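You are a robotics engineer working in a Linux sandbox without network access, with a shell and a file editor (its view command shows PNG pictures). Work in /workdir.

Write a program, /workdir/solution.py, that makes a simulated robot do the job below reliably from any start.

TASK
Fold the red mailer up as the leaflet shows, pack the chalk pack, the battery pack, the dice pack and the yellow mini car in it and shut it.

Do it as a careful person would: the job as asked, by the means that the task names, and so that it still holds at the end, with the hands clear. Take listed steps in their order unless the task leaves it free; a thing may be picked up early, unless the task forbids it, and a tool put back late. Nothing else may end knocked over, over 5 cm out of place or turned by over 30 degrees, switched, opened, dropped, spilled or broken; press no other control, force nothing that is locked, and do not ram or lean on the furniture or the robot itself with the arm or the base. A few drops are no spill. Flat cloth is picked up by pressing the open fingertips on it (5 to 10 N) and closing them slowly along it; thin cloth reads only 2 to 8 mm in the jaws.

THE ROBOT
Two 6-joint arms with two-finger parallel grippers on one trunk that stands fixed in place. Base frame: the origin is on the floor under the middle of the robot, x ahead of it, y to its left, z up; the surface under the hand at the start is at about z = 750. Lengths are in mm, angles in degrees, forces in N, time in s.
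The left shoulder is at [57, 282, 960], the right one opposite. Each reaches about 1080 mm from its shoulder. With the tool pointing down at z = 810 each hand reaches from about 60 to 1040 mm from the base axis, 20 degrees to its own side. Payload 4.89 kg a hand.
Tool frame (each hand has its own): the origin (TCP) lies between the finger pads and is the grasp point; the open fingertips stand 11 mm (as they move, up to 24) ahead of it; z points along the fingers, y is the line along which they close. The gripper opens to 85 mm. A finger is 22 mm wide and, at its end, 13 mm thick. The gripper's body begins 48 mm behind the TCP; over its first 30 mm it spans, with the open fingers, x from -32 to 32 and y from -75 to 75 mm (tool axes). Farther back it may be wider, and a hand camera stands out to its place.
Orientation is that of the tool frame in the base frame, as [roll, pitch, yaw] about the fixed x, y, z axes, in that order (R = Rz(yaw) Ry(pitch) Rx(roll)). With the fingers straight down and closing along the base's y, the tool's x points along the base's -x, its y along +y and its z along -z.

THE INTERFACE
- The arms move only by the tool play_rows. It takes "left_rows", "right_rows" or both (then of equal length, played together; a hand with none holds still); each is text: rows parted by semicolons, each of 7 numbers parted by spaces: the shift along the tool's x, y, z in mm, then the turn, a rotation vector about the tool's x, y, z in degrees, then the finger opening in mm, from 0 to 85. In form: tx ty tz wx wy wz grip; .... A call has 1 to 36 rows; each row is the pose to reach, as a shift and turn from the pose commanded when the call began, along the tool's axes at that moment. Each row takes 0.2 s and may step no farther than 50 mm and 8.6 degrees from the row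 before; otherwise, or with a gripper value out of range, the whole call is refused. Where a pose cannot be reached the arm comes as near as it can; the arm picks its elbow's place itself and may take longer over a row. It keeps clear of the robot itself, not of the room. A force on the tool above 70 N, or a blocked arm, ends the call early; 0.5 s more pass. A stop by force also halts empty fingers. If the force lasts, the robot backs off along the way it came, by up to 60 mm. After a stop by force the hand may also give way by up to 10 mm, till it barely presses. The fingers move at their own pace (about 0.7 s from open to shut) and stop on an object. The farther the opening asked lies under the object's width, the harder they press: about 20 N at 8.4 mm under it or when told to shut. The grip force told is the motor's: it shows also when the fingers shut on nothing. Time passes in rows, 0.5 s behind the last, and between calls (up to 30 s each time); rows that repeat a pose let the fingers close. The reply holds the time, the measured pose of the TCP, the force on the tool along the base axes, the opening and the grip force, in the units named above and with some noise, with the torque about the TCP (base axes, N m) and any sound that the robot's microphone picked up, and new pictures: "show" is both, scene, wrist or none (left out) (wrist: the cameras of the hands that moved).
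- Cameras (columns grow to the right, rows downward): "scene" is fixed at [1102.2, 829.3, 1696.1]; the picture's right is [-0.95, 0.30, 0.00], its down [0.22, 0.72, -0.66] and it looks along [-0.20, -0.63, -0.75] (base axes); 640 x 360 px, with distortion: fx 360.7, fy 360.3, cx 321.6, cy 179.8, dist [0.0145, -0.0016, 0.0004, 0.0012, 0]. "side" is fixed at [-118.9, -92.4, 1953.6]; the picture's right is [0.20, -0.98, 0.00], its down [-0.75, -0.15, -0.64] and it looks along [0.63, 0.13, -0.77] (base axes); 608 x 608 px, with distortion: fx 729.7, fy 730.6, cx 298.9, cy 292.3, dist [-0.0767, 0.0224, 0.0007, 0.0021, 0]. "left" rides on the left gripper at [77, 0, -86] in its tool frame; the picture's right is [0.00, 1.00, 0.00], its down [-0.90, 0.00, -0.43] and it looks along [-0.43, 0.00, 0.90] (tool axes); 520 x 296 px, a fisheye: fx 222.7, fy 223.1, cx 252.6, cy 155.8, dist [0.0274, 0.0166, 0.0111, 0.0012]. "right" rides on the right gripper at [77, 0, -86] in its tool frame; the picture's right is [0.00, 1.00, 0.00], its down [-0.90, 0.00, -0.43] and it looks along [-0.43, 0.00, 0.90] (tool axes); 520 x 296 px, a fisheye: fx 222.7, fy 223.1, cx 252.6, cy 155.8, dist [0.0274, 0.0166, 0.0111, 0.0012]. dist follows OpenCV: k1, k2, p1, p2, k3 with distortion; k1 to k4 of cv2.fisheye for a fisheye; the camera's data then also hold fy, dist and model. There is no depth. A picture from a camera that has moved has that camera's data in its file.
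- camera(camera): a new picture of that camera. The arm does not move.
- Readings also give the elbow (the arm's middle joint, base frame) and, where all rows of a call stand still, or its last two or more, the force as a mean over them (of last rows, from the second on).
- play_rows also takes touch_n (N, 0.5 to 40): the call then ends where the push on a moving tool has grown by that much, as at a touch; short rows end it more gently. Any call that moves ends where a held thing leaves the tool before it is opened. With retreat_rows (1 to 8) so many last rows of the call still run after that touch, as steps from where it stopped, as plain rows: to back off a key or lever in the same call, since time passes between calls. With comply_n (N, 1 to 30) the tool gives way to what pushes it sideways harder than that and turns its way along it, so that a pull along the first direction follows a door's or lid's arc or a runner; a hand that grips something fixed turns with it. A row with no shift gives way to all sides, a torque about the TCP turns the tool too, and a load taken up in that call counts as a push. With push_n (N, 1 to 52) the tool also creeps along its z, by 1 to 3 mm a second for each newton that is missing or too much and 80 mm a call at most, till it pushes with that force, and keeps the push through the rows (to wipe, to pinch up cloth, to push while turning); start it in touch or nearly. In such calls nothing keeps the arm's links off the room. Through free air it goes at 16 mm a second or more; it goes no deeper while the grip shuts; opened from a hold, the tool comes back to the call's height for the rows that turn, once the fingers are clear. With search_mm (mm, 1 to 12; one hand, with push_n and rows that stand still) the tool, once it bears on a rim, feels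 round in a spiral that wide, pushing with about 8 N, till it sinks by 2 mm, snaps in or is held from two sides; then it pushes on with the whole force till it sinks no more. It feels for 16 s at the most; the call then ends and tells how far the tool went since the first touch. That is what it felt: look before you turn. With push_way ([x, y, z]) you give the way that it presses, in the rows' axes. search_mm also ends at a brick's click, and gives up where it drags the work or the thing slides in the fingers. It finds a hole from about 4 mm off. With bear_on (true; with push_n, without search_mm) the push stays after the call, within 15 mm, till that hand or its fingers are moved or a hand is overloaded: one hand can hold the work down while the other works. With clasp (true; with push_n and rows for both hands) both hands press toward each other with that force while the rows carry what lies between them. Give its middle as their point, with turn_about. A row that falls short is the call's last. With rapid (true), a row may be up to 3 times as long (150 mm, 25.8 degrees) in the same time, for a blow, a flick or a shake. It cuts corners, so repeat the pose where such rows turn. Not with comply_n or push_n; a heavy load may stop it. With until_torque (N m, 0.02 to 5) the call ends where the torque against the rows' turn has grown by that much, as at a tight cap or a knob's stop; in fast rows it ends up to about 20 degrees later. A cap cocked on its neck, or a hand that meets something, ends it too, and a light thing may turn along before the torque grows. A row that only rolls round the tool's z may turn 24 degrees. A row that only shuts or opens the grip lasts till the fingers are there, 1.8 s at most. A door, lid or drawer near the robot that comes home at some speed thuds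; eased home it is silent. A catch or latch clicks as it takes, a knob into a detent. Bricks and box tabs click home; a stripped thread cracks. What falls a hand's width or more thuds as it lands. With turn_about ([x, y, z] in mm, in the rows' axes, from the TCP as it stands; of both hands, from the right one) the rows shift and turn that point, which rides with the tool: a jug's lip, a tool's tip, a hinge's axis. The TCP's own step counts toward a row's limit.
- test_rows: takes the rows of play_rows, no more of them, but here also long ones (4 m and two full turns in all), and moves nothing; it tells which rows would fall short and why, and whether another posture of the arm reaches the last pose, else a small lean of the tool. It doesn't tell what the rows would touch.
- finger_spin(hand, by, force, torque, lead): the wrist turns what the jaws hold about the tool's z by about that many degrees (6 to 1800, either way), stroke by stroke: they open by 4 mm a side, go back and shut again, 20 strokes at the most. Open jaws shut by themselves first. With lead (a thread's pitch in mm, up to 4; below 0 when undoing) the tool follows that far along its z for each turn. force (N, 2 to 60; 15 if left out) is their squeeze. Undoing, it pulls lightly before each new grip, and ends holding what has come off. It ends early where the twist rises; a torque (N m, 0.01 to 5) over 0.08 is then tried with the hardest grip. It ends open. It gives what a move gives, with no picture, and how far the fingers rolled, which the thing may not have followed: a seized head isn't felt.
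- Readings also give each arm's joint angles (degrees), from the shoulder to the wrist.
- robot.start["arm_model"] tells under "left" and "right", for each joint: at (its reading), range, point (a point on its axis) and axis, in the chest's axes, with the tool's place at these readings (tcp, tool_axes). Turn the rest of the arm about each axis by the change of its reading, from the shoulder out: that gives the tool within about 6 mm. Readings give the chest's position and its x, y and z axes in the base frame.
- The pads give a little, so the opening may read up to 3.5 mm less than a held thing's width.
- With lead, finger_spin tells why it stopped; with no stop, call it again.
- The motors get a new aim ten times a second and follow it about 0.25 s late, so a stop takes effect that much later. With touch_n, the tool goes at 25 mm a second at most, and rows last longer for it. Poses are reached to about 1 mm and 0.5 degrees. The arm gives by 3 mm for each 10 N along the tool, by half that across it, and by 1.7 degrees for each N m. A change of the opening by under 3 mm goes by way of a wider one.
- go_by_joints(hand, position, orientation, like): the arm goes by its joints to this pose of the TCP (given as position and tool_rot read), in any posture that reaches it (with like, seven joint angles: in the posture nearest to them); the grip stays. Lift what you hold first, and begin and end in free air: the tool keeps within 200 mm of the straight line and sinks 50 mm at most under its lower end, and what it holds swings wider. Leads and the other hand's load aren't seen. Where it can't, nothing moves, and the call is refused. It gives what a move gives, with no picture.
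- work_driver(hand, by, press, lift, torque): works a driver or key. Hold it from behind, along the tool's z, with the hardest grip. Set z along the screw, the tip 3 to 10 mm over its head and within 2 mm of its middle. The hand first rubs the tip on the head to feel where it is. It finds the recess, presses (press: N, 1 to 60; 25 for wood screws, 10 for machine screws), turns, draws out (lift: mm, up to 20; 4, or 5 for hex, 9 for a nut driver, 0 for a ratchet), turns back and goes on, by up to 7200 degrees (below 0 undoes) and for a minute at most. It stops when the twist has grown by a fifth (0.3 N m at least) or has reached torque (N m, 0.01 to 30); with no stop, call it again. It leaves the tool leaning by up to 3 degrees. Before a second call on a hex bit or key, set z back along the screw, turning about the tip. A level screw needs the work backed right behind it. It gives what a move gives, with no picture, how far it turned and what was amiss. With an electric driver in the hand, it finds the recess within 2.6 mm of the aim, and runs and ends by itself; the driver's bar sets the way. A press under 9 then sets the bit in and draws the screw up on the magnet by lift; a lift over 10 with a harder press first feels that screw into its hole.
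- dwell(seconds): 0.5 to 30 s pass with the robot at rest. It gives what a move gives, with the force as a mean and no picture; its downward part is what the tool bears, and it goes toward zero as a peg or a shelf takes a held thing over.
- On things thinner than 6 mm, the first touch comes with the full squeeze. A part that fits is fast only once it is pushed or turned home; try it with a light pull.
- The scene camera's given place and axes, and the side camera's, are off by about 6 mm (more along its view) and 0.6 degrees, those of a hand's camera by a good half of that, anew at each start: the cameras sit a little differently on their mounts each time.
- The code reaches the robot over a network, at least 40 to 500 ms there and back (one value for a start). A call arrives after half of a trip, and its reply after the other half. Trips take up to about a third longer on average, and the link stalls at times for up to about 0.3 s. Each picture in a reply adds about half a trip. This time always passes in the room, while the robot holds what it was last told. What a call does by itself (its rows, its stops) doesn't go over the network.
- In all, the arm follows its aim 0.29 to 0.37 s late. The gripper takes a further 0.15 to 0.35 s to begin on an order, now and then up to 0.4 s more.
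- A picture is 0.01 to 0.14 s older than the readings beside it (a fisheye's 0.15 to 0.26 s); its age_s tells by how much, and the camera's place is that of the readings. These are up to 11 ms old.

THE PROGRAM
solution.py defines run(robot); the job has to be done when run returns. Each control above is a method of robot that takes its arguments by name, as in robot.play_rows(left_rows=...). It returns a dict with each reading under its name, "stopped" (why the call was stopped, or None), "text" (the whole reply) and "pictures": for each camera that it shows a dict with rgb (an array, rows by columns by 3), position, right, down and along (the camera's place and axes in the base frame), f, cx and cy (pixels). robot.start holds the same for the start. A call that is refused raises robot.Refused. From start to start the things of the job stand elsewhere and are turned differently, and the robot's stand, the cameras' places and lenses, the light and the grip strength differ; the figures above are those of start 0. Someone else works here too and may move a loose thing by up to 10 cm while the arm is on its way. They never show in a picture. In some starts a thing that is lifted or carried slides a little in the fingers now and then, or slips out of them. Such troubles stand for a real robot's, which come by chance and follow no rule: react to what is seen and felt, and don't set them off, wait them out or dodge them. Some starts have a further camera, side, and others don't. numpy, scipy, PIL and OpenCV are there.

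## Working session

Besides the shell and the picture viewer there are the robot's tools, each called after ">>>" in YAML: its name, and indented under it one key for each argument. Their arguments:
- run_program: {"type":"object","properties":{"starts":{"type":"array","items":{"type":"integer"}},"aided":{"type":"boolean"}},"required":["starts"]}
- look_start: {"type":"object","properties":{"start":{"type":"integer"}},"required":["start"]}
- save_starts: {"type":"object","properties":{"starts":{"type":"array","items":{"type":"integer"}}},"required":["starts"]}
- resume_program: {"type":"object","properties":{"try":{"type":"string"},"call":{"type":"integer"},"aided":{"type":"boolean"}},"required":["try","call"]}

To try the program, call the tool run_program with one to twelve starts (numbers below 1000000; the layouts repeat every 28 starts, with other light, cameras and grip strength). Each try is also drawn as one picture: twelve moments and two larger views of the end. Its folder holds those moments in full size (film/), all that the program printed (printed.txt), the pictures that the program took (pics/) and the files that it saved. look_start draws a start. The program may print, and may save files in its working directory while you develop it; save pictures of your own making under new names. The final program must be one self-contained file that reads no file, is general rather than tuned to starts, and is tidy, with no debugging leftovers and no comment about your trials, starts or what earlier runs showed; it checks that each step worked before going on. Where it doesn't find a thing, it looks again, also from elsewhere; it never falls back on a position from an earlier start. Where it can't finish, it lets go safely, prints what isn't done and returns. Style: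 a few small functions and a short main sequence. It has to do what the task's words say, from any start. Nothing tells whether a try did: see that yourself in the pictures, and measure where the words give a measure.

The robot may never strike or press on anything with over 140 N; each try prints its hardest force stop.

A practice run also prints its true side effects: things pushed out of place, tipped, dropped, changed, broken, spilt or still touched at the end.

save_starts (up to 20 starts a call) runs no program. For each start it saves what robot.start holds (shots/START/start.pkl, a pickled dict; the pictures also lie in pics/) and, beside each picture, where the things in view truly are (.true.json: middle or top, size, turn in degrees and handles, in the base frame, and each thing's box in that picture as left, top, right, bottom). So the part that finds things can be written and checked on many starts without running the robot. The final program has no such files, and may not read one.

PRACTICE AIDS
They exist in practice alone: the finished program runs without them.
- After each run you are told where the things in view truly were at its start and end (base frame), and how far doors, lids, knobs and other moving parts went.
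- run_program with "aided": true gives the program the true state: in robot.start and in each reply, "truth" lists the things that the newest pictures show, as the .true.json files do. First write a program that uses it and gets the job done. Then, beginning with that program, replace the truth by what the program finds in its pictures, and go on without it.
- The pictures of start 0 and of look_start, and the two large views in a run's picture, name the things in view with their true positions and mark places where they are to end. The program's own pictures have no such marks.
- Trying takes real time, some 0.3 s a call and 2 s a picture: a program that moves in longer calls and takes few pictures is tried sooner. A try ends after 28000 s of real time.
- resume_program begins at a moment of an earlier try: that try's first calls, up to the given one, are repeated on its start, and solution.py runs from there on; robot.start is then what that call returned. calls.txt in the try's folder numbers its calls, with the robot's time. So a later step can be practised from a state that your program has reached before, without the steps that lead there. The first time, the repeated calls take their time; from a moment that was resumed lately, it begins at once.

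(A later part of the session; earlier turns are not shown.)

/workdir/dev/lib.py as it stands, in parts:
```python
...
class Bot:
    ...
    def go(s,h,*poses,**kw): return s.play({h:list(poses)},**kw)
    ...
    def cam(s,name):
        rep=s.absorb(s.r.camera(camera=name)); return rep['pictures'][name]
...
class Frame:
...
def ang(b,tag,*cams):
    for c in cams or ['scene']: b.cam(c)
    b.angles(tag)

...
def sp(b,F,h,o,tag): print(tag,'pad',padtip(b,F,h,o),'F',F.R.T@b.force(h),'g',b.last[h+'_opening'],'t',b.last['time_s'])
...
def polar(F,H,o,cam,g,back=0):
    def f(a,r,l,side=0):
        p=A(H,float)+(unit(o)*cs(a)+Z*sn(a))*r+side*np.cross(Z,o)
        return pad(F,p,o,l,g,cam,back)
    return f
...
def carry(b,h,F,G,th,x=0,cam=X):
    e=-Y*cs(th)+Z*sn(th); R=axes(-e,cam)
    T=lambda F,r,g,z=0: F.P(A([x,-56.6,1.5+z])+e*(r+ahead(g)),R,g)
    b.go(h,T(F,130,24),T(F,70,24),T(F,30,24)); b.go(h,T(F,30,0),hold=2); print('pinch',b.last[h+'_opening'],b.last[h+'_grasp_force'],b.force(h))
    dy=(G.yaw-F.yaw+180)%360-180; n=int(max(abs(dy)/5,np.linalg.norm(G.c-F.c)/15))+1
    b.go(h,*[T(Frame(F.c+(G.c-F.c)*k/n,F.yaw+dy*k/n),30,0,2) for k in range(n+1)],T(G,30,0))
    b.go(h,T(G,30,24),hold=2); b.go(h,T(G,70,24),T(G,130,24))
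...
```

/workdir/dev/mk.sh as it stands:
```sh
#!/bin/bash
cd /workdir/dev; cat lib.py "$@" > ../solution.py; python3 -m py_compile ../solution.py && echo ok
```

>>> run_program:
  starts: [19]
  aided: true

```text
start 19: the program ran to its end; ended at 100 s after 54 calls; force stops 0; side effects: none; picture: runs/022_start19/film.png
truly, at the start (base frame, mm): red mailer middle [685.0, 70.0, 751.0], turned -166.0 degrees; chalk pack middle [514.0, -242.0, 767.0], turned 52.0 degrees; red mailer inside top [686.0, 66.0, 753.0], turned -166.0 degrees; battery pack middle [456.0, -202.0, 767.0], turned 58.0 degrees; dice pack middle [399.0, -161.0, 768.0], turned 64.0 degrees; yellow mini car middle [571.0, -282.0, 769.0], turned 49.0 degrees; goods board middle [485.0, -222.0, 754.0], turned 55.0 degrees; red mailer right front ear middle [544.0, 123.0, 751.0], turned to -0.0 degrees (shut 90.0, open 0.0); red mailer right outer wall middle [556.0, 39.0, 751.0], turned to -0.0 degrees (shut 90.0, open 0.0); red mailer right wall top middle [524.0, 31.0, 751.0], turned to 0.0 degrees (shut 90.0, open 0.0); red mailer right inner wall middle [493.0, 24.0, 751.0], turned to 0.0 degrees (shut 90.0, open 0.0); red mailer right lid wing middle [615.0, -123.0, 751.0], turned to 0.0 degrees (shut 90.0, open 0.0); red mailer front wall middle [665.0, 154.0, 751.0], turned to 0.0 degrees (shut 90.0, open 0.0); red mailer right back ear middle [584.0, -41.0, 751.0], turned to 0.0 degrees (shut 90.0, open 0.0); red mailer back wall middle [706.0, -13.0, 751.0], turned to -0.0 degrees (shut 90.0, open 0.0); red mailer tuck flap middle [745.0, -174.0, 751.0], turned to -0.0 degrees (shut 90.0, open 0.0)
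truly, at the end (base frame, mm): red mailer middle [688.0, 128.0, 751.0], turned -80.0 degrees; chalk pack middle [514.0, -242.0, 767.0], turned 52.0 degrees; red mailer inside top [692.0, 129.0, 753.0], turned -80.0 degrees; battery pack middle [456.0, -202.0, 767.0], turned 58.0 degrees; dice pack middle [399.0, -161.0, 768.0], turned 64.0 degrees; yellow mini car middle [571.0, -282.0, 769.0], turned 49.0 degrees; red mailer front wall middle [612.0, 115.0, 772.0], turned to 43.9 degrees (shut 90.0, open 0.0); red mailer left front ear middle [591.0, 238.0, 771.0], turned to -0.0 degrees (shut 90.0, open 0.0); red mailer right front ear middle [634.0, -8.0, 771.0], turned to 0.0 degrees (shut 90.0, open 0.0); red mailer left outer wall middle [665.0, 259.0, 752.0], turned to 0.3 degrees (shut 90.0, open 0.0); red mailer left wall top middle [659.0, 292.0, 752.0], turned to 0.0 degrees (shut 90.0, open 0.0); red mailer back wall middle [756.0, 140.0, 779.0], turned to 65.8 degrees (shut 90.0, open 0.0); red mailer left inner wall middle [654.0, 324.0, 752.0], turned to 0.0 degrees (shut 90.0, open 0.0); red mailer right outer wall middle [711.0, -3.0, 752.0], turned to 0.2 degrees (shut 90.0, open 0.0); red mailer left back ear middle [736.0, 264.0, 776.0], turned to -6.3 degrees (shut 90.0, open 0.0); red mailer lid middle [790.0, 146.0, 855.0], turned to -0.2 degrees (shut 90.0, open 0.0)
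truly, parts that move: red mailer right front ear turns from 90 (shut) to 0 (open) degrees: -0 at the start, -0 to -0 on the way, 0 at the end; red mailer right outer wall turns from 90 (shut) to 0 (open) degrees: -0 at the start, -0 to 0.2 on the way, 0.2 at the end; red mailer right wall top turns from 90 (shut) to 0 (open) degrees: 0 at the start, 0 to 0 on the way, -0 at the end; red mailer right inner wall turns from 90 (shut) to 0 (open) degrees: 0 at the start, 0 to 0 on the way, -0 at the end; red mailer right lid wing turns from 90 (shut) to 0 (open) degrees: 0 at the start, 0 to 7.8 on the way, 1.4 at the end; red mailer front wall turns from 90 (shut) to 0 (open) degrees: 0 at the start, 0 to 92.4 on the way, 43.9 at the end; red mailer right back ear turns from 90 (shut) to 0 (open) degrees: 0 at the start, -18.2 to 0 on the way, -6.3 at the end; red mailer back wall turns from 90 (shut) to 0 (open) degrees: -0 at the start, -0 to 143.8 on the way, 65.8 at the end
hold r tip [40.7  9.5  5.8] F [ 4.8 -2.2 39.6] g 57.3 t 6.3
table pad [ -39.6 -121.9    0.1] F [0.1 0.1 5.1] g 85.0 t 12.5
edge pad [ -39.6 -114.9   -0. ] F [-0.4 -6.9  0.8] g 85.0 t 15.5
top pad [ -40.9 -106.    28.8] F [-0.3 -9.3 -0.4] g 85.5 t 17.8
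top {'front wall': 29.5} [[686.0, 70.0, 751.0], -167.0, 0]
rest {'front wall': 10.7} [[686.0, 70.0, 751.0], -167.0, 0]
table pad [ -41.4 -124.7    1.5] F [ 1.  -0.3  3.5] g 85.6 t 24.7
top pad [-39.5 -54.6  47.5] F [ 1.3 -4.2  2.4] g 85.4 t 28.9
top {'front wall': 92.4} [[686.0, 70.0, 751.0], -167.0, 0]
rest {'front wall': 45.7} [[686.0, 70.0, 751.0], -167.0, 0]
   (left)
free {'front wall': 45.6} [[684.0, 69.0, 752.0], -167.0, 0]
hold l tip [ 32.  -33.5   8.8] F [ 3.   0.4 40.3] g 54.4 t 43.9
table pad [116.  220.1  -0.1] F [1.6 1.8 4.7] g 85.3 t 49.6
edge pad [116.2 214.3   0.1] F [0.4 3.4 2.8] g 85.3 t 52.6
top pad [117.6 192.8  70.5] F [2.  8.4 1.7] g 85.7 t 54.7
top {'right lid wing': 7.8, 'front wall': 45.6, 'back wall': 13.2, 'lid': 21.3} [[685.0, 69.0, 751.0], -167.0, 0]
rest {'right lid wing': 0.8, 'front wall': 45.6, 'lid': 4.4} [[685.0, 69.0, 751.0], -167.0, 0]
table pad [116.9 220.2   1.7] F [-1.6 -0.   3.6] g 85.5 t 60.3
top pad [118.4 128.1 125.2] F [-0.5  1.1 -0.5] g 85.2 t 63.6
top {'right lid wing': 4.7, 'front wall': 45.6, 'back wall': 49.3, 'lid': 17.8} [[685.0, 69.0, 752.0], -167.0, 0]
rest {'right lid wing': 1.4, 'front wall': 45.6, 'back wall': 18.8, 'lid': 6.5} [[685.0, 69.0, 751.0], -167.0, 0]
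low pad [115.6 245.6  19.4] F [-0.3  0.7  0.2] g 0.2 t 68.1
80 pad [65.5 68.1 41.8] F [1.2 3.6 1.9] g 0.2 t 72.8
80 {'right lid wing': 1.4, 'front wall': 45.6, 'back wall': 86.5, 'lid': 8.2} [[685.0, 69.0, 751.0], -167.0, 0]
158 pad [65.9 30.8 26.3] F [ 4.  15.8 14.7] g 0.2 t 75.2
158 {'right lid wing': 1.4, 'front wall': 45.6, 'right back ear': -18.2, 'back wall': 143.8, 'tuck flap': -1.0, 'lid': -12.2} [[685.0, 69.0, 751.0], -167.0, 0]
rest {'right lid wing': 1.4, 'front wall': 45.4, 'right back ear': -6.3, 'back wall': 68.9, 'tuck flap': -1.0} [[685.0, 69.0, 751.0], -167.0, 0]
   (left)
free {'right lid wing': 1.4, 'front wall': 45.4, 'right back ear': -6.3, 'back wall': 68.0, 'tuck flap': -1.0} [[685.0, 70.0, 751.0], -167.0, 0]
pinch 2.7 15.0 [0.4 0.1 0.4]
dragged {'right lid wing': 1.4, 'front wall': 43.9, 'right back ear': -6.3, 'back wall': 65.8, 'tuck flap': -1.0, 'left back ear': -6.3} [[688.0, 128.0, 751.0], -80.0, 0]
```

```bash
cd /workdir/dev
sed -n 38,54p ../runs/022_start19/calls.txt | tr '\n' ';'; cat > e11.py <<'E'
def run(robot):
    b=Bot(robot); F=Frame([685,69,750],-167); h='right'; o=Y; cam=X
    b.cmd['left'].g=50; b.cmd[h].g=0
    P=polar(F,[117,56.6,0],o,cam,0,-11)
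    L=lambda a: max(0,42-(a-80)*.6)
    def back():
        b.go(h,*[P(a,46,L(a),50) for a in (145,135,120,105,90,75,65)]); ang(b,'rest')
    b.r.dwell(seconds=30); ang(b,'dwell'); back()
    for i in range(3):
        b.go(h,*[P(a,46,L(a),50) for a in (90,110,130,150,158)]); back()
    b.go(h,*[P(a,46,L(a),50) for a in (90,110,130,150,165,175)]); sp(b,F,h,o,175); ang(b,175); b.cam('side'); back()
    b.r.dwell(seconds=30); ang(b,'dwell')
    b.r.dwell(seconds=30); ang(b,'dwell')
E
./mk.sh e11.py
```

```text
38 72.8 s play_rows;39 72.9 s camera;40 75.2 s play_rows;41 75.3 s camera;42 79.8 s play_rows;43 79.8 s camera;44 81.2 s play_rows;45 82.1 s play_rows;46 83.4 s play_rows;47 86.6 s play_rows;48 86.6 s camera;49 90.4 s play_rows;50 92.1 s play_rows;51 96.8 s play_rows;52 98.5 s play_rows;53 99.8 s play_rows;54 99.9 s camera;ok
```

View /workdir/runs/022_start19/film.png

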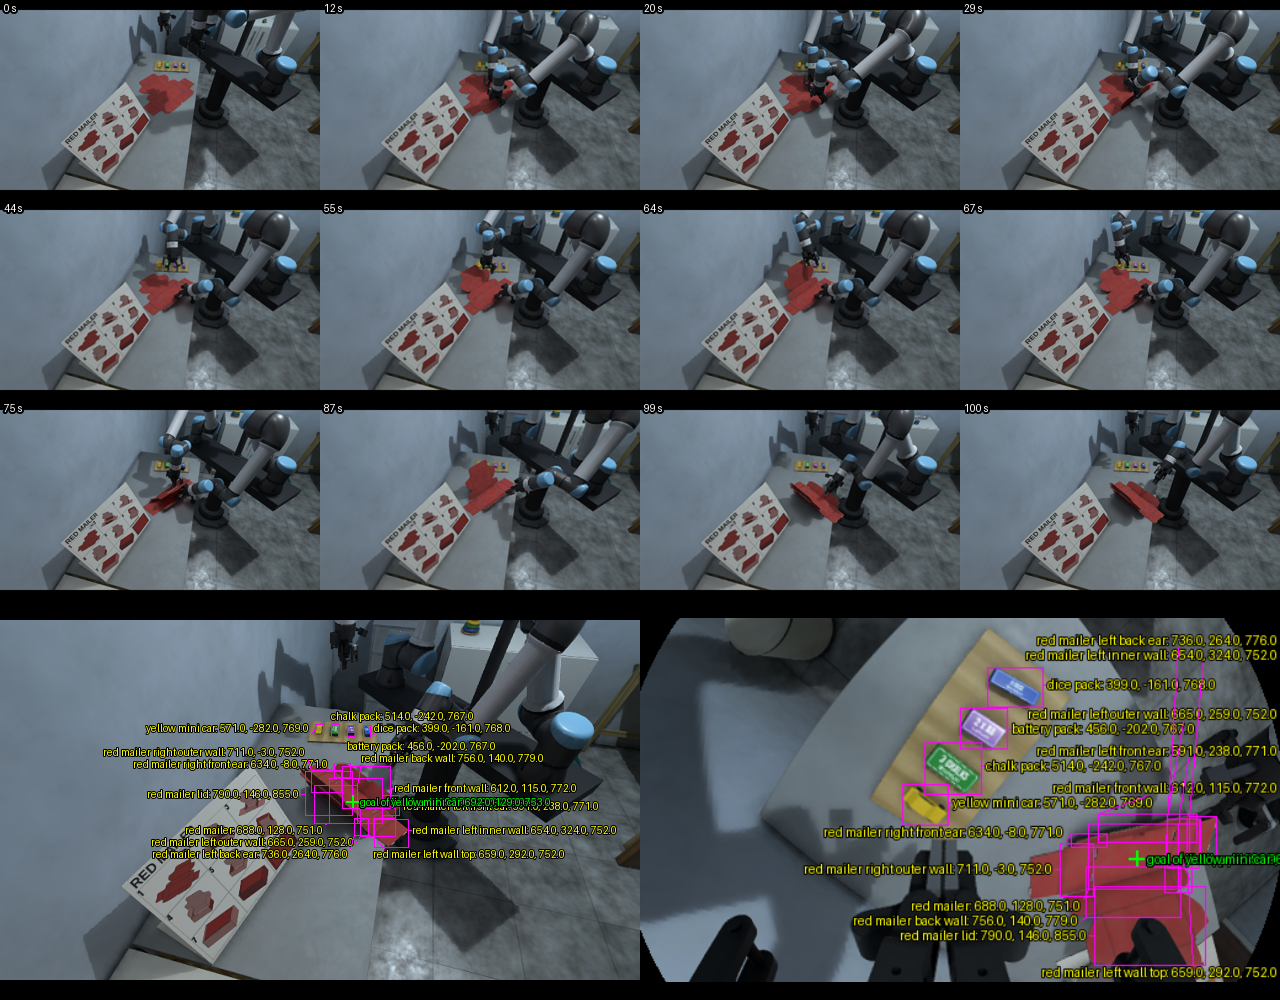

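```bash
cd /workdir; ls; cat dev/lib.py
```

```text
__pycache__
dev
geo.py
pics
runs
shots
solution.py
start0
summ.py
import re, numpy as np, cv2, pickle, time
from scipy.spatial.transform import Rotation as Rot
np.set_printoptions(precision=1,suppress=True,linewidth=200)
A=np.array
def unit(v): v=A(v,float); return v/np.linalg.norm(v)
def rot(axis,deg): return Rot.from_rotvec(unit(axis)*np.radians(deg)).as_matrix()
X,Y,Z=np.eye(3)
def axes(z,x):
    z=unit(z); x=unit(A(x,float)-np.dot(x,z)*z); return np.c_[x,np.cross(z,x),z]
class Pose:
    def __init__(s,p,R,g=None): s.p=A(p,float); s.R=A(R,float); s.g=g
class Bot:
    def __init__(s,robot):
        s.r=robot; s.last=robot.start; s.cmd={}; s.truth={}; s.carrying=False; s.n=0
        s.absorb(robot.start)
        for h in('left','right'):
            s.sync(h); s.cmd[h].g=float(np.clip(s.last[h+'_opening'],0,85))
    def absorb(s,rep):
        s.last={**s.last,**rep}
        for t in rep.get('truth') or []: s.truth[t['name']]=t
        return rep
    def meas(s,h): return Pose(s.last[h+'_position'],Rot.from_euler('xyz',s.last[h+'_tool_rot'],degrees=True).as_matrix())
    def sync(s,h):
        g=s.cmd[h].g if h in s.cmd else None
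        m=s.meas(h); f=m.R.T@s.force(h)
        if np.linalg.norm(f)>2.5: m.p=m.p-m.R@(f*[.17,.17,.3])
        s.cmd[h]=m; s.cmd[h].g=g
    def force(s,h): return A(s.last[h+'_wrist_force'])
    def play(s,paths,mm=45,deg=8,hold=0,**kw):
        """paths: hand -> list of Pose (same length); interpolated."""
        hs=list(paths); cur={h:s.cmd[h] for h in hs}; rows=[]
        for i in range(len(paths[hs[0]])):
            n=1; seg={}
            for h in hs:
                a,b=cur[h],paths[h][i]
                b=Pose(b.p,b.R,a.g if b.g is None else b.g)
                w=Rot.from_matrix(a.R.T@b.R).as_rotvec()
                n=max(n,int(np.ceil(np.linalg.norm(b.p-a.p)/mm)),int(np.ceil(np.degrees(np.linalg.norm(w))/deg)))
                seg[h]=(a,b,w); cur[h]=b
            for k in range(1,n+1):
                t=k/n
                rows.append({h:Pose(a.p+t*(b.p-a.p),a.R@Rot.from_rotvec(t*w).as_matrix(),a.g+t*(b.g-a.g)) for h,(a,b,w) in seg.items()})
        rows+=[rows[-1]]*hold
        show=kw.pop('show',None)
        while rows:
            n=1
            while n<min(36,len(rows)) and all(Rot.from_matrix(s.cmd[h].R.T@rows[n][h].R).magnitude()<2.6 for h in hs): n+=1
            chunk,rows=rows[:n],rows[n:]; a=dict(kw)
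            if 'way' in a: a['push_way']=[float(v) for v in s.cmd[hs[0]].R.T@unit(a.pop('way'))]
            for h in hs:
                c=s.cmd[h]
                a[h+'_rows']='; '.join(' '.join('%.2f'%v for v in[*(c.R.T@(r[h].p-c.p)),*Rot.from_matrix(c.R.T@r[h].R).as_rotvec(degrees=True),np.clip(r[h].g,0,85)]) for r in chunk)
            if show and not rows: a['show']=show
            rep=s.absorb(s.r.play_rows(**a)); s.n+=1
            for h in hs: s.cmd[h]=chunk[-1][h]
            if rep['stopped'] or 'push_n' in kw:
                for h in hs: s.sync(h)
            if rep['stopped'] and 'held thing left' in rep['stopped'] and not s.carrying:
                k=int(re.search(r'row (\d+)',rep['stopped']).group(1))-1; print('   (left)')
                rest=chunk[k:]+rows
                return s.play({h:[r[h] for r in rest] for h in hs},show=show,**kw)
            if rep['stopped']:
                if 'touch_n' not in kw: raise RuntimeError(rep['stopped'])
                break
        for l in rep['text'].split('\n'):
            if not l.startswith(('time_s','left_','right_','chest')) and 'joints allow' not in l and 'changed by as much' not in l: print('   |',l[:300])
        return rep
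    def go(s,h,*poses,**kw): return s.play({h:list(poses)},**kw)
    def grip(s,h,g,**kw):
        c=s.cmd[h]; return s.go(h,Pose(c.p,c.R,g),**kw)
    def fine(s,h,P,n=2,**kw):
        s.go(h,P,**kw)
        for i in range(n):
            if np.linalg.norm(s.meas(h).p-P.p)<0.4: break
            s.sync(h); s.go(h,P,hold=1)
    def cam(s,name):
        rep=s.absorb(s.r.camera(camera=name)); return rep['pictures'][name]
    def angles(s,tag=''):
        print(tag,{k[11:]:t['now'] for k,t in s.truth.items() if 'now' in t and abs(t['now'])>0.5}, [s.truth['red mailer'][k] for k in('centre','yaw','tilt')])
class Frame:
    def __init__(s,c,yaw): s.c=A(c,float); s.yaw=yaw; s.R=rot(Z,yaw)
    def P(s,p,R,g=None): return Pose(s.c+s.R@A(p,float),s.R@R,g)
    def tip(s,p,R,g=None,off=(0,0,24)): return s.P(A(p,float)-R@A(off,float),R,g)
    def loc(s,p): return s.R.T@(A(p,float)-s.c)
def truth_frame(b):
    t=b.truth['red mailer']; return Frame([*t['centre'][:2],750],t['yaw'])
def save(name,o): pickle.dump(o,open(name+'.pkl','wb'))

def st(b,F,tag,h='left',off=(0,0,24)):
    m=b.meas(h); print(tag,h[0],'tip',F.loc(m.p+m.R@off),'F',F.R.T@b.force(h),'g',b.last[h+'_opening'],'t',b.last['time_s'])
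def ang(b,tag,*cams):
    for c in cams or ['scene']: b.cam(c)
    b.angles(tag)

def ahead(g): return np.sqrt(57**2-(g/2-6)**2)-32.7
def cs(a): return np.cos(np.radians(a))
def sn(a): return np.sin(np.radians(a))
def leaning(o,deg,x): return axes(-Z*cs(deg)-unit(o)*sn(deg),x)
def pad(F,p,o,lean,g,cam,back=0):
    """outer finger: point `back` behind its pad's end at p"""
    R=leaning(o,lean,cam); out=unit(o)*cs(lean)-Z*sn(lean)
    return F.P(A(p,float)-R[:,2]*ahead(g)-out*(g/2+back),R,g)
def padtip(b,F,h,o):
    m=b.meas(h); g=b.last[h+'_opening']; y=m.R[:,1]*np.sign(m.R[:,1]@(F.R@o))
    return F.loc(m.p+m.R[:,2]*ahead(min(g,85))+y*g/2)
def sp(b,F,h,o,tag): print(tag,'pad',padtip(b,F,h,o),'F',F.R.T@b.force(h),'g',b.last[h+'_opening'],'t',b.last['time_s'])
def holder(F,x,y,az,lean,z,g=50,flip=1):
    o=A([cs(az),sn(az),0]); R=leaning(o,lean,o*flip)
    return F.P(A([x,y,z+3+11*sn(lean)])-R[:,2]*ahead(g),R,g)
def hold(b,F,h,x,y,az,lean,g=50,flip=1,N=40):
    b.go(h,holder(F,x,y,az,lean,130,g,flip),holder(F,x,y,az,lean,5,g,flip))
    b.go(h,b.cmd[h],hold=7,push_n=N,bear_on=True,way=-Z); st(b,F,'hold',h,(0,0,ahead(g)))
def bite1(b,F,h,edge,o,r,cam,top=36,N=7,comp=2.5,grow=0):
    edge=A(edge,float); o=unit(o)
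    P=lambda p,l=2.5: pad(F,p,o,l,85,cam)
    b.go(h,P(edge+7*o+Z*90),P(edge+7*o+Z*15),P(edge+6*o+Z*4))
    b.go(h,b.cmd[h],hold=5,push_n=4); sp(b,F,h,o,'table')
    m=b.meas(h); b.go(h,Pose(m.p-F.R@o*2,m.R))
    b.go(h,b.cmd[h],hold=6,push_n=N,way=-F.R@o); sp(b,F,h,o,'edge')
    c=b.cmd[h]; up=lambda z,d: Pose(c.p+Z*z-F.R@o*d,c.R)
    b.go(h,up(1,comp/2),up(4,comp),*[up(r*sn(a)+2,comp+grow*a+r*(1-cs(a))) for a in np.linspace(0,top,8)[1:]]); sp(b,F,h,o,'top')
    return padtip(b,F,h,o)
def lift(b,h,z):
    c=b.meas(h)
    if b.go(h,Pose(c.p+Z*z,c.R))['stopped']: b.go(h,Pose(c.p+Z*z,c.R))
def polar(F,H,o,cam,g,back=0):
    def f(a,r,l,side=0):
        p=A(H,float)+(unit(o)*cs(a)+Z*sn(a))*r+side*np.cross(Z,o)
        return pad(F,p,o,l,g,cam,back)
    return f
def tframe(b):
    t=b.truth['red mailer']; return Frame([*t['centre'][:2],750],t['yaw'])

def drag(b,h,F,G,N=15,at=(0,-8),cam=-Y):
    R=axes(-Z,cam); p=A([*at,3.])
    T=lambda F,z: F.P(p+Z*(z+11),R,85)
    b.go(h,T(F,130),T(F,4)); b.go(h,b.cmd[h],hold=6,push_n=N); st(b,F,'press',h,(0,0,11))
    c=b.cmd[h]; z=c.p[2]-T(F,0).p[2]; dy=(G.yaw-F.yaw+180)%360-180
    n=int(max(abs(dy)/4,np.linalg.norm(G.c-F.c)/10))+1
    b.go(h,*[T(Frame(F.c+(G.c-F.c)*k/n,F.yaw+dy*k/n),z) for k in range(1,n+1)]); st(b,G,'dragged',h,(0,0,11)); print(b.last[h+'_wrist_torque'])
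    lift(b,h,8); lift(b,h,120)

def pry(b,F,h,edge,o,r,cam,top,l0=2.5,l1=2.5,comp=2.5,grow=0,N=6,leave=True):
    edge=A(edge,float); o=unit(o)
    P=lambda p,l=l0: pad(F,p,o,l,85,cam)
    b.go(h,P(edge+8*o+Z*70),P(edge+8*o+Z*15),P(edge+7*o+Z*(4+13*sn(l0))))
    b.go(h,b.cmd[h],hold=5,push_n=4,way=-Z); sp(b,F,h,o,'table')
    m=b.meas(h); b.go(h,Pose(m.p-F.R@o*2,m.R))
    b.go(h,b.cmd[h],hold=6,push_n=N,way=-F.R@o); sp(b,F,h,o,'edge')
    c=b.cmd[h]; p0=F.loc(c.p+c.R[:,2]*ahead(85)+c.R[:,1]*np.sign(c.R[:,1]@(F.R@o))*42.5); H=p0-o*r
    at=lambda a,d: P(H+Z*2+(o*cs(a)+Z*sn(a))*(r-d),l0+(l1-l0)*min(1,a/30))
    b.go(h,P(p0+Z-o*comp/2),*[at(a,min(13,comp+grow*a)) for a in np.linspace(100/r,top,2+int(top/6))]); sp(b,F,h,o,'top'); ang(b,'top')
    if leave:
        b.go(h,*[at(a,min(13,comp+grow*a)) for a in np.arange(top,top*.4,-8)],at(top*.4,-15),at(top*.4,-25),P(edge+15*o+Z*(r*sn(top*.5)+25))); ang(b,'rest')
def carry(b,h,F,G,th,x=0,cam=X):
    e=-Y*cs(th)+Z*sn(th); R=axes(-e,cam)
    T=lambda F,r,g,z=0: F.P(A([x,-56.6,1.5+z])+e*(r+ahead(g)),R,g)
    b.go(h,T(F,130,24),T(F,70,24),T(F,30,24)); b.go(h,T(F,30,0),hold=2); print('pinch',b.last[h+'_opening'],b.last[h+'_grasp_force'],b.force(h))
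    dy=(G.yaw-F.yaw+180)%360-180; n=int(max(abs(dy)/5,np.linalg.norm(G.c-F.c)/15))+1
    b.go(h,*[T(Frame(F.c+(G.c-F.c)*k/n,F.yaw+dy*k/n),30,0,2) for k in range(n+1)],T(G,30,0))
    b.go(h,T(G,30,24),hold=2); b.go(h,T(G,70,24),T(G,130,24))
def rest(b,h):
    c=b.cmd[h]; b.go(h,Pose([*c.p[:2],max(c.p[2],1000)],c.R),Pose([480,380 if h=='left' else -250,1050],axes(-Z,-X)))
def unhold(b,h):
    lift(b,h,8); c=b.cmd[h]; b.go(h,Pose(c.p-c.R[:,2]*130,c.R))

def now(b,n): return b.truth['red mailer '+n]['now']
def scoop(b,F,h,edge,o,r,cam,top,leave=True,l1=30):
    edge=A(edge,float); o=unit(o); H=edge-o*r
    P=lambda p,l=15: pad(F,p,o,l,85,cam)
    b.go(h,P(edge+10*o+Z*60),P(edge+9*o+Z*6))
    b.go(h,b.cmd[h],hold=5,push_n=3,way=-Z); sp(b,F,h,o,'table')
    def at(a,d=0):
        z=r*np.radians(a)
        return P(H+Z*2+(o*cs(a)+Z*sn(a))*(r-d-np.interp(z,[0,5,15,30,50],[3,5,8,11,13])),np.interp(z,[0,15],[15,l1]))
    b.go(h,at(0,-6),at(0),*[at(a) for a in np.linspace(250/r,top,2+int(top/7))]); sp(b,F,h,o,'top'); ang(b,'top')
    if leave:
        b.go(h,*[at(a) for a in np.arange(top,top*.3,-8)],at(top*.3,-25),at(top*.3,-35),P(edge+20*o+Z*(r*sn(top*.5)+25))); ang(b,'rest')
```

```bash
cd /workdir; cat dev/e10.py; cat dev/e11.py; cat dev/vis.py; cat dev/mk.sh; ls runs
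```

```text
def run(robot):
    b=Bot(robot); F=Frame([685,70,750],-166)
    hold(b,F,'right',40,10,50,30)
    pry(b,F,'left',[-40,-115.1,0],-Y,58.5,X,30)
    F=tframe(b); scoop(b,F,'left',[-40,-115.1,0],-Y,58.5,X,95); assert now(b,'front wall')>30
    unhold(b,'right'); ang(b,'free'); F=tframe(b)
    hold(b,F,'left',30,-30,-90,42)
    h='right'; o=Y; cam=X
    pry(b,F,h,[117,211,0],o,157,cam,28,grow=.12)
    F=tframe(b); scoop(b,F,h,[117,212.5,0],o,156,cam,60); assert now(b,'back wall')>10
    F=tframe(b)
    P=polar(F,[117,56.6,0],o,cam,0,-11)
    b.go(h,P(30,200,15),P(8,180,15)); sp(b,F,h,o,'low')
    b.go(h,P(8,150,15),P(20,143,25),P(35,138,30),P(50,136,35),P(65,134,40),P(80,132,42),P(82,120,42,50),P(85,80,42,50),P(88,48,38,50),mm=20); sp(b,F,h,o,80); ang(b,80); assert now(b,'back wall')>70
    L=lambda a: max(0,42-(a-80)*.6)
    b.go(h,*[P(a,46,L(a),50) for a in (100,110,120,130,140,150,158)]); sp(b,F,h,o,158); ang(b,158)
    b.go(h,*[P(a,46,L(a),50) for a in (145,135,120,105,90,75)],P(65,100,45,50),P(60,170,30,50)); ang(b,'rest')
    unhold(b,'left'); rest(b,'right'); ang(b,'free')
    F=tframe(b)
    carry(b,'left',F,Frame([690,130,750],-80),b.truth['red mailer front wall']['now'],-35,X); ang(b,'dragged')
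def run(robot):
    b=Bot(robot); F=Frame([685,69,750],-167); h='right'; o=Y; cam=X
    b.cmd['left'].g=50; b.cmd[h].g=0
    P=polar(F,[117,56.6,0],o,cam,0,-11)
    L=lambda a: max(0,42-(a-80)*.6)
    def back():
        b.go(h,*[P(a,46,L(a),50) for a in (145,135,120,105,90,75,65)]); ang(b,'rest')
    b.r.dwell(seconds=30); ang(b,'dwell'); back()
    for i in range(3):
        b.go(h,*[P(a,46,L(a),50) for a in (90,110,130,150,158)]); back()
    b.go(h,*[P(a,46,L(a),50) for a in (90,110,130,150,165,175)]); sp(b,F,h,o,175); ang(b,175); b.cam('side'); back()
    b.r.dwell(seconds=30); ang(b,'dwell')
    b.r.dwell(seconds=30); ang(b,'dwell')
import numpy as np, cv2
def project(c,P):
    P=np.asarray(P,float); d=P-np.asarray(c['position']); x=d@c['right']; y=d@c['down']; z=d@c['along']; k=c['dist']
    if c['model']=='fisheye':
        r=np.hypot(x,y)+1e-9; t=np.arctan2(r,z); s=t*(1+k[0]*t**2+k[1]*t**4+k[2]*t**6+k[3]*t**8)/r; u,v=x*s,y*s
    else:
        x=x/z;y=y/z; r2=x*x+y*y; s=1+k[0]*r2+k[1]*r2**2+k[4]*r2**3
        u=x*s+2*k[2]*x*y+k[3]*(r2+2*x*x); v=y*s+k[2]*(r2+2*y*y)+2*k[3]*x*y
    return np.stack([c['f']*u+c['cx'],c['fy']*v+c['cy']],-1)
def ortho(c,ctr,yaw,x0,x1,y0,y1,z,s=3):
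    a=np.radians(yaw); xs,ys=np.meshgrid(np.arange(x0,x1,1/s),np.arange(y1,y0,-1/s))
    P=np.stack([ctr[0]+xs*np.cos(a)-ys*np.sin(a),ctr[1]+xs*np.sin(a)+ys*np.cos(a),xs*0+z],-1)
    uv=project(c,P).astype(np.float32)
    return cv2.remap(c['rgb'],uv[...,0],uv[...,1],cv2.INTER_CUBIC)
#!/bin/bash
cd /workdir/dev; cat lib.py "$@" > ../solution.py; python3 -m py_compile ../solution.py && echo ok
003_start1
004_start1
005_start17
006_start17
007_start17
008_start17
009_start17
010_start1
011_start19
012_start19
013_start19
014_start19
015_start19
016_start19
017_start19
018_start19
019_start19
020_start19
021_start19
022_start19
```

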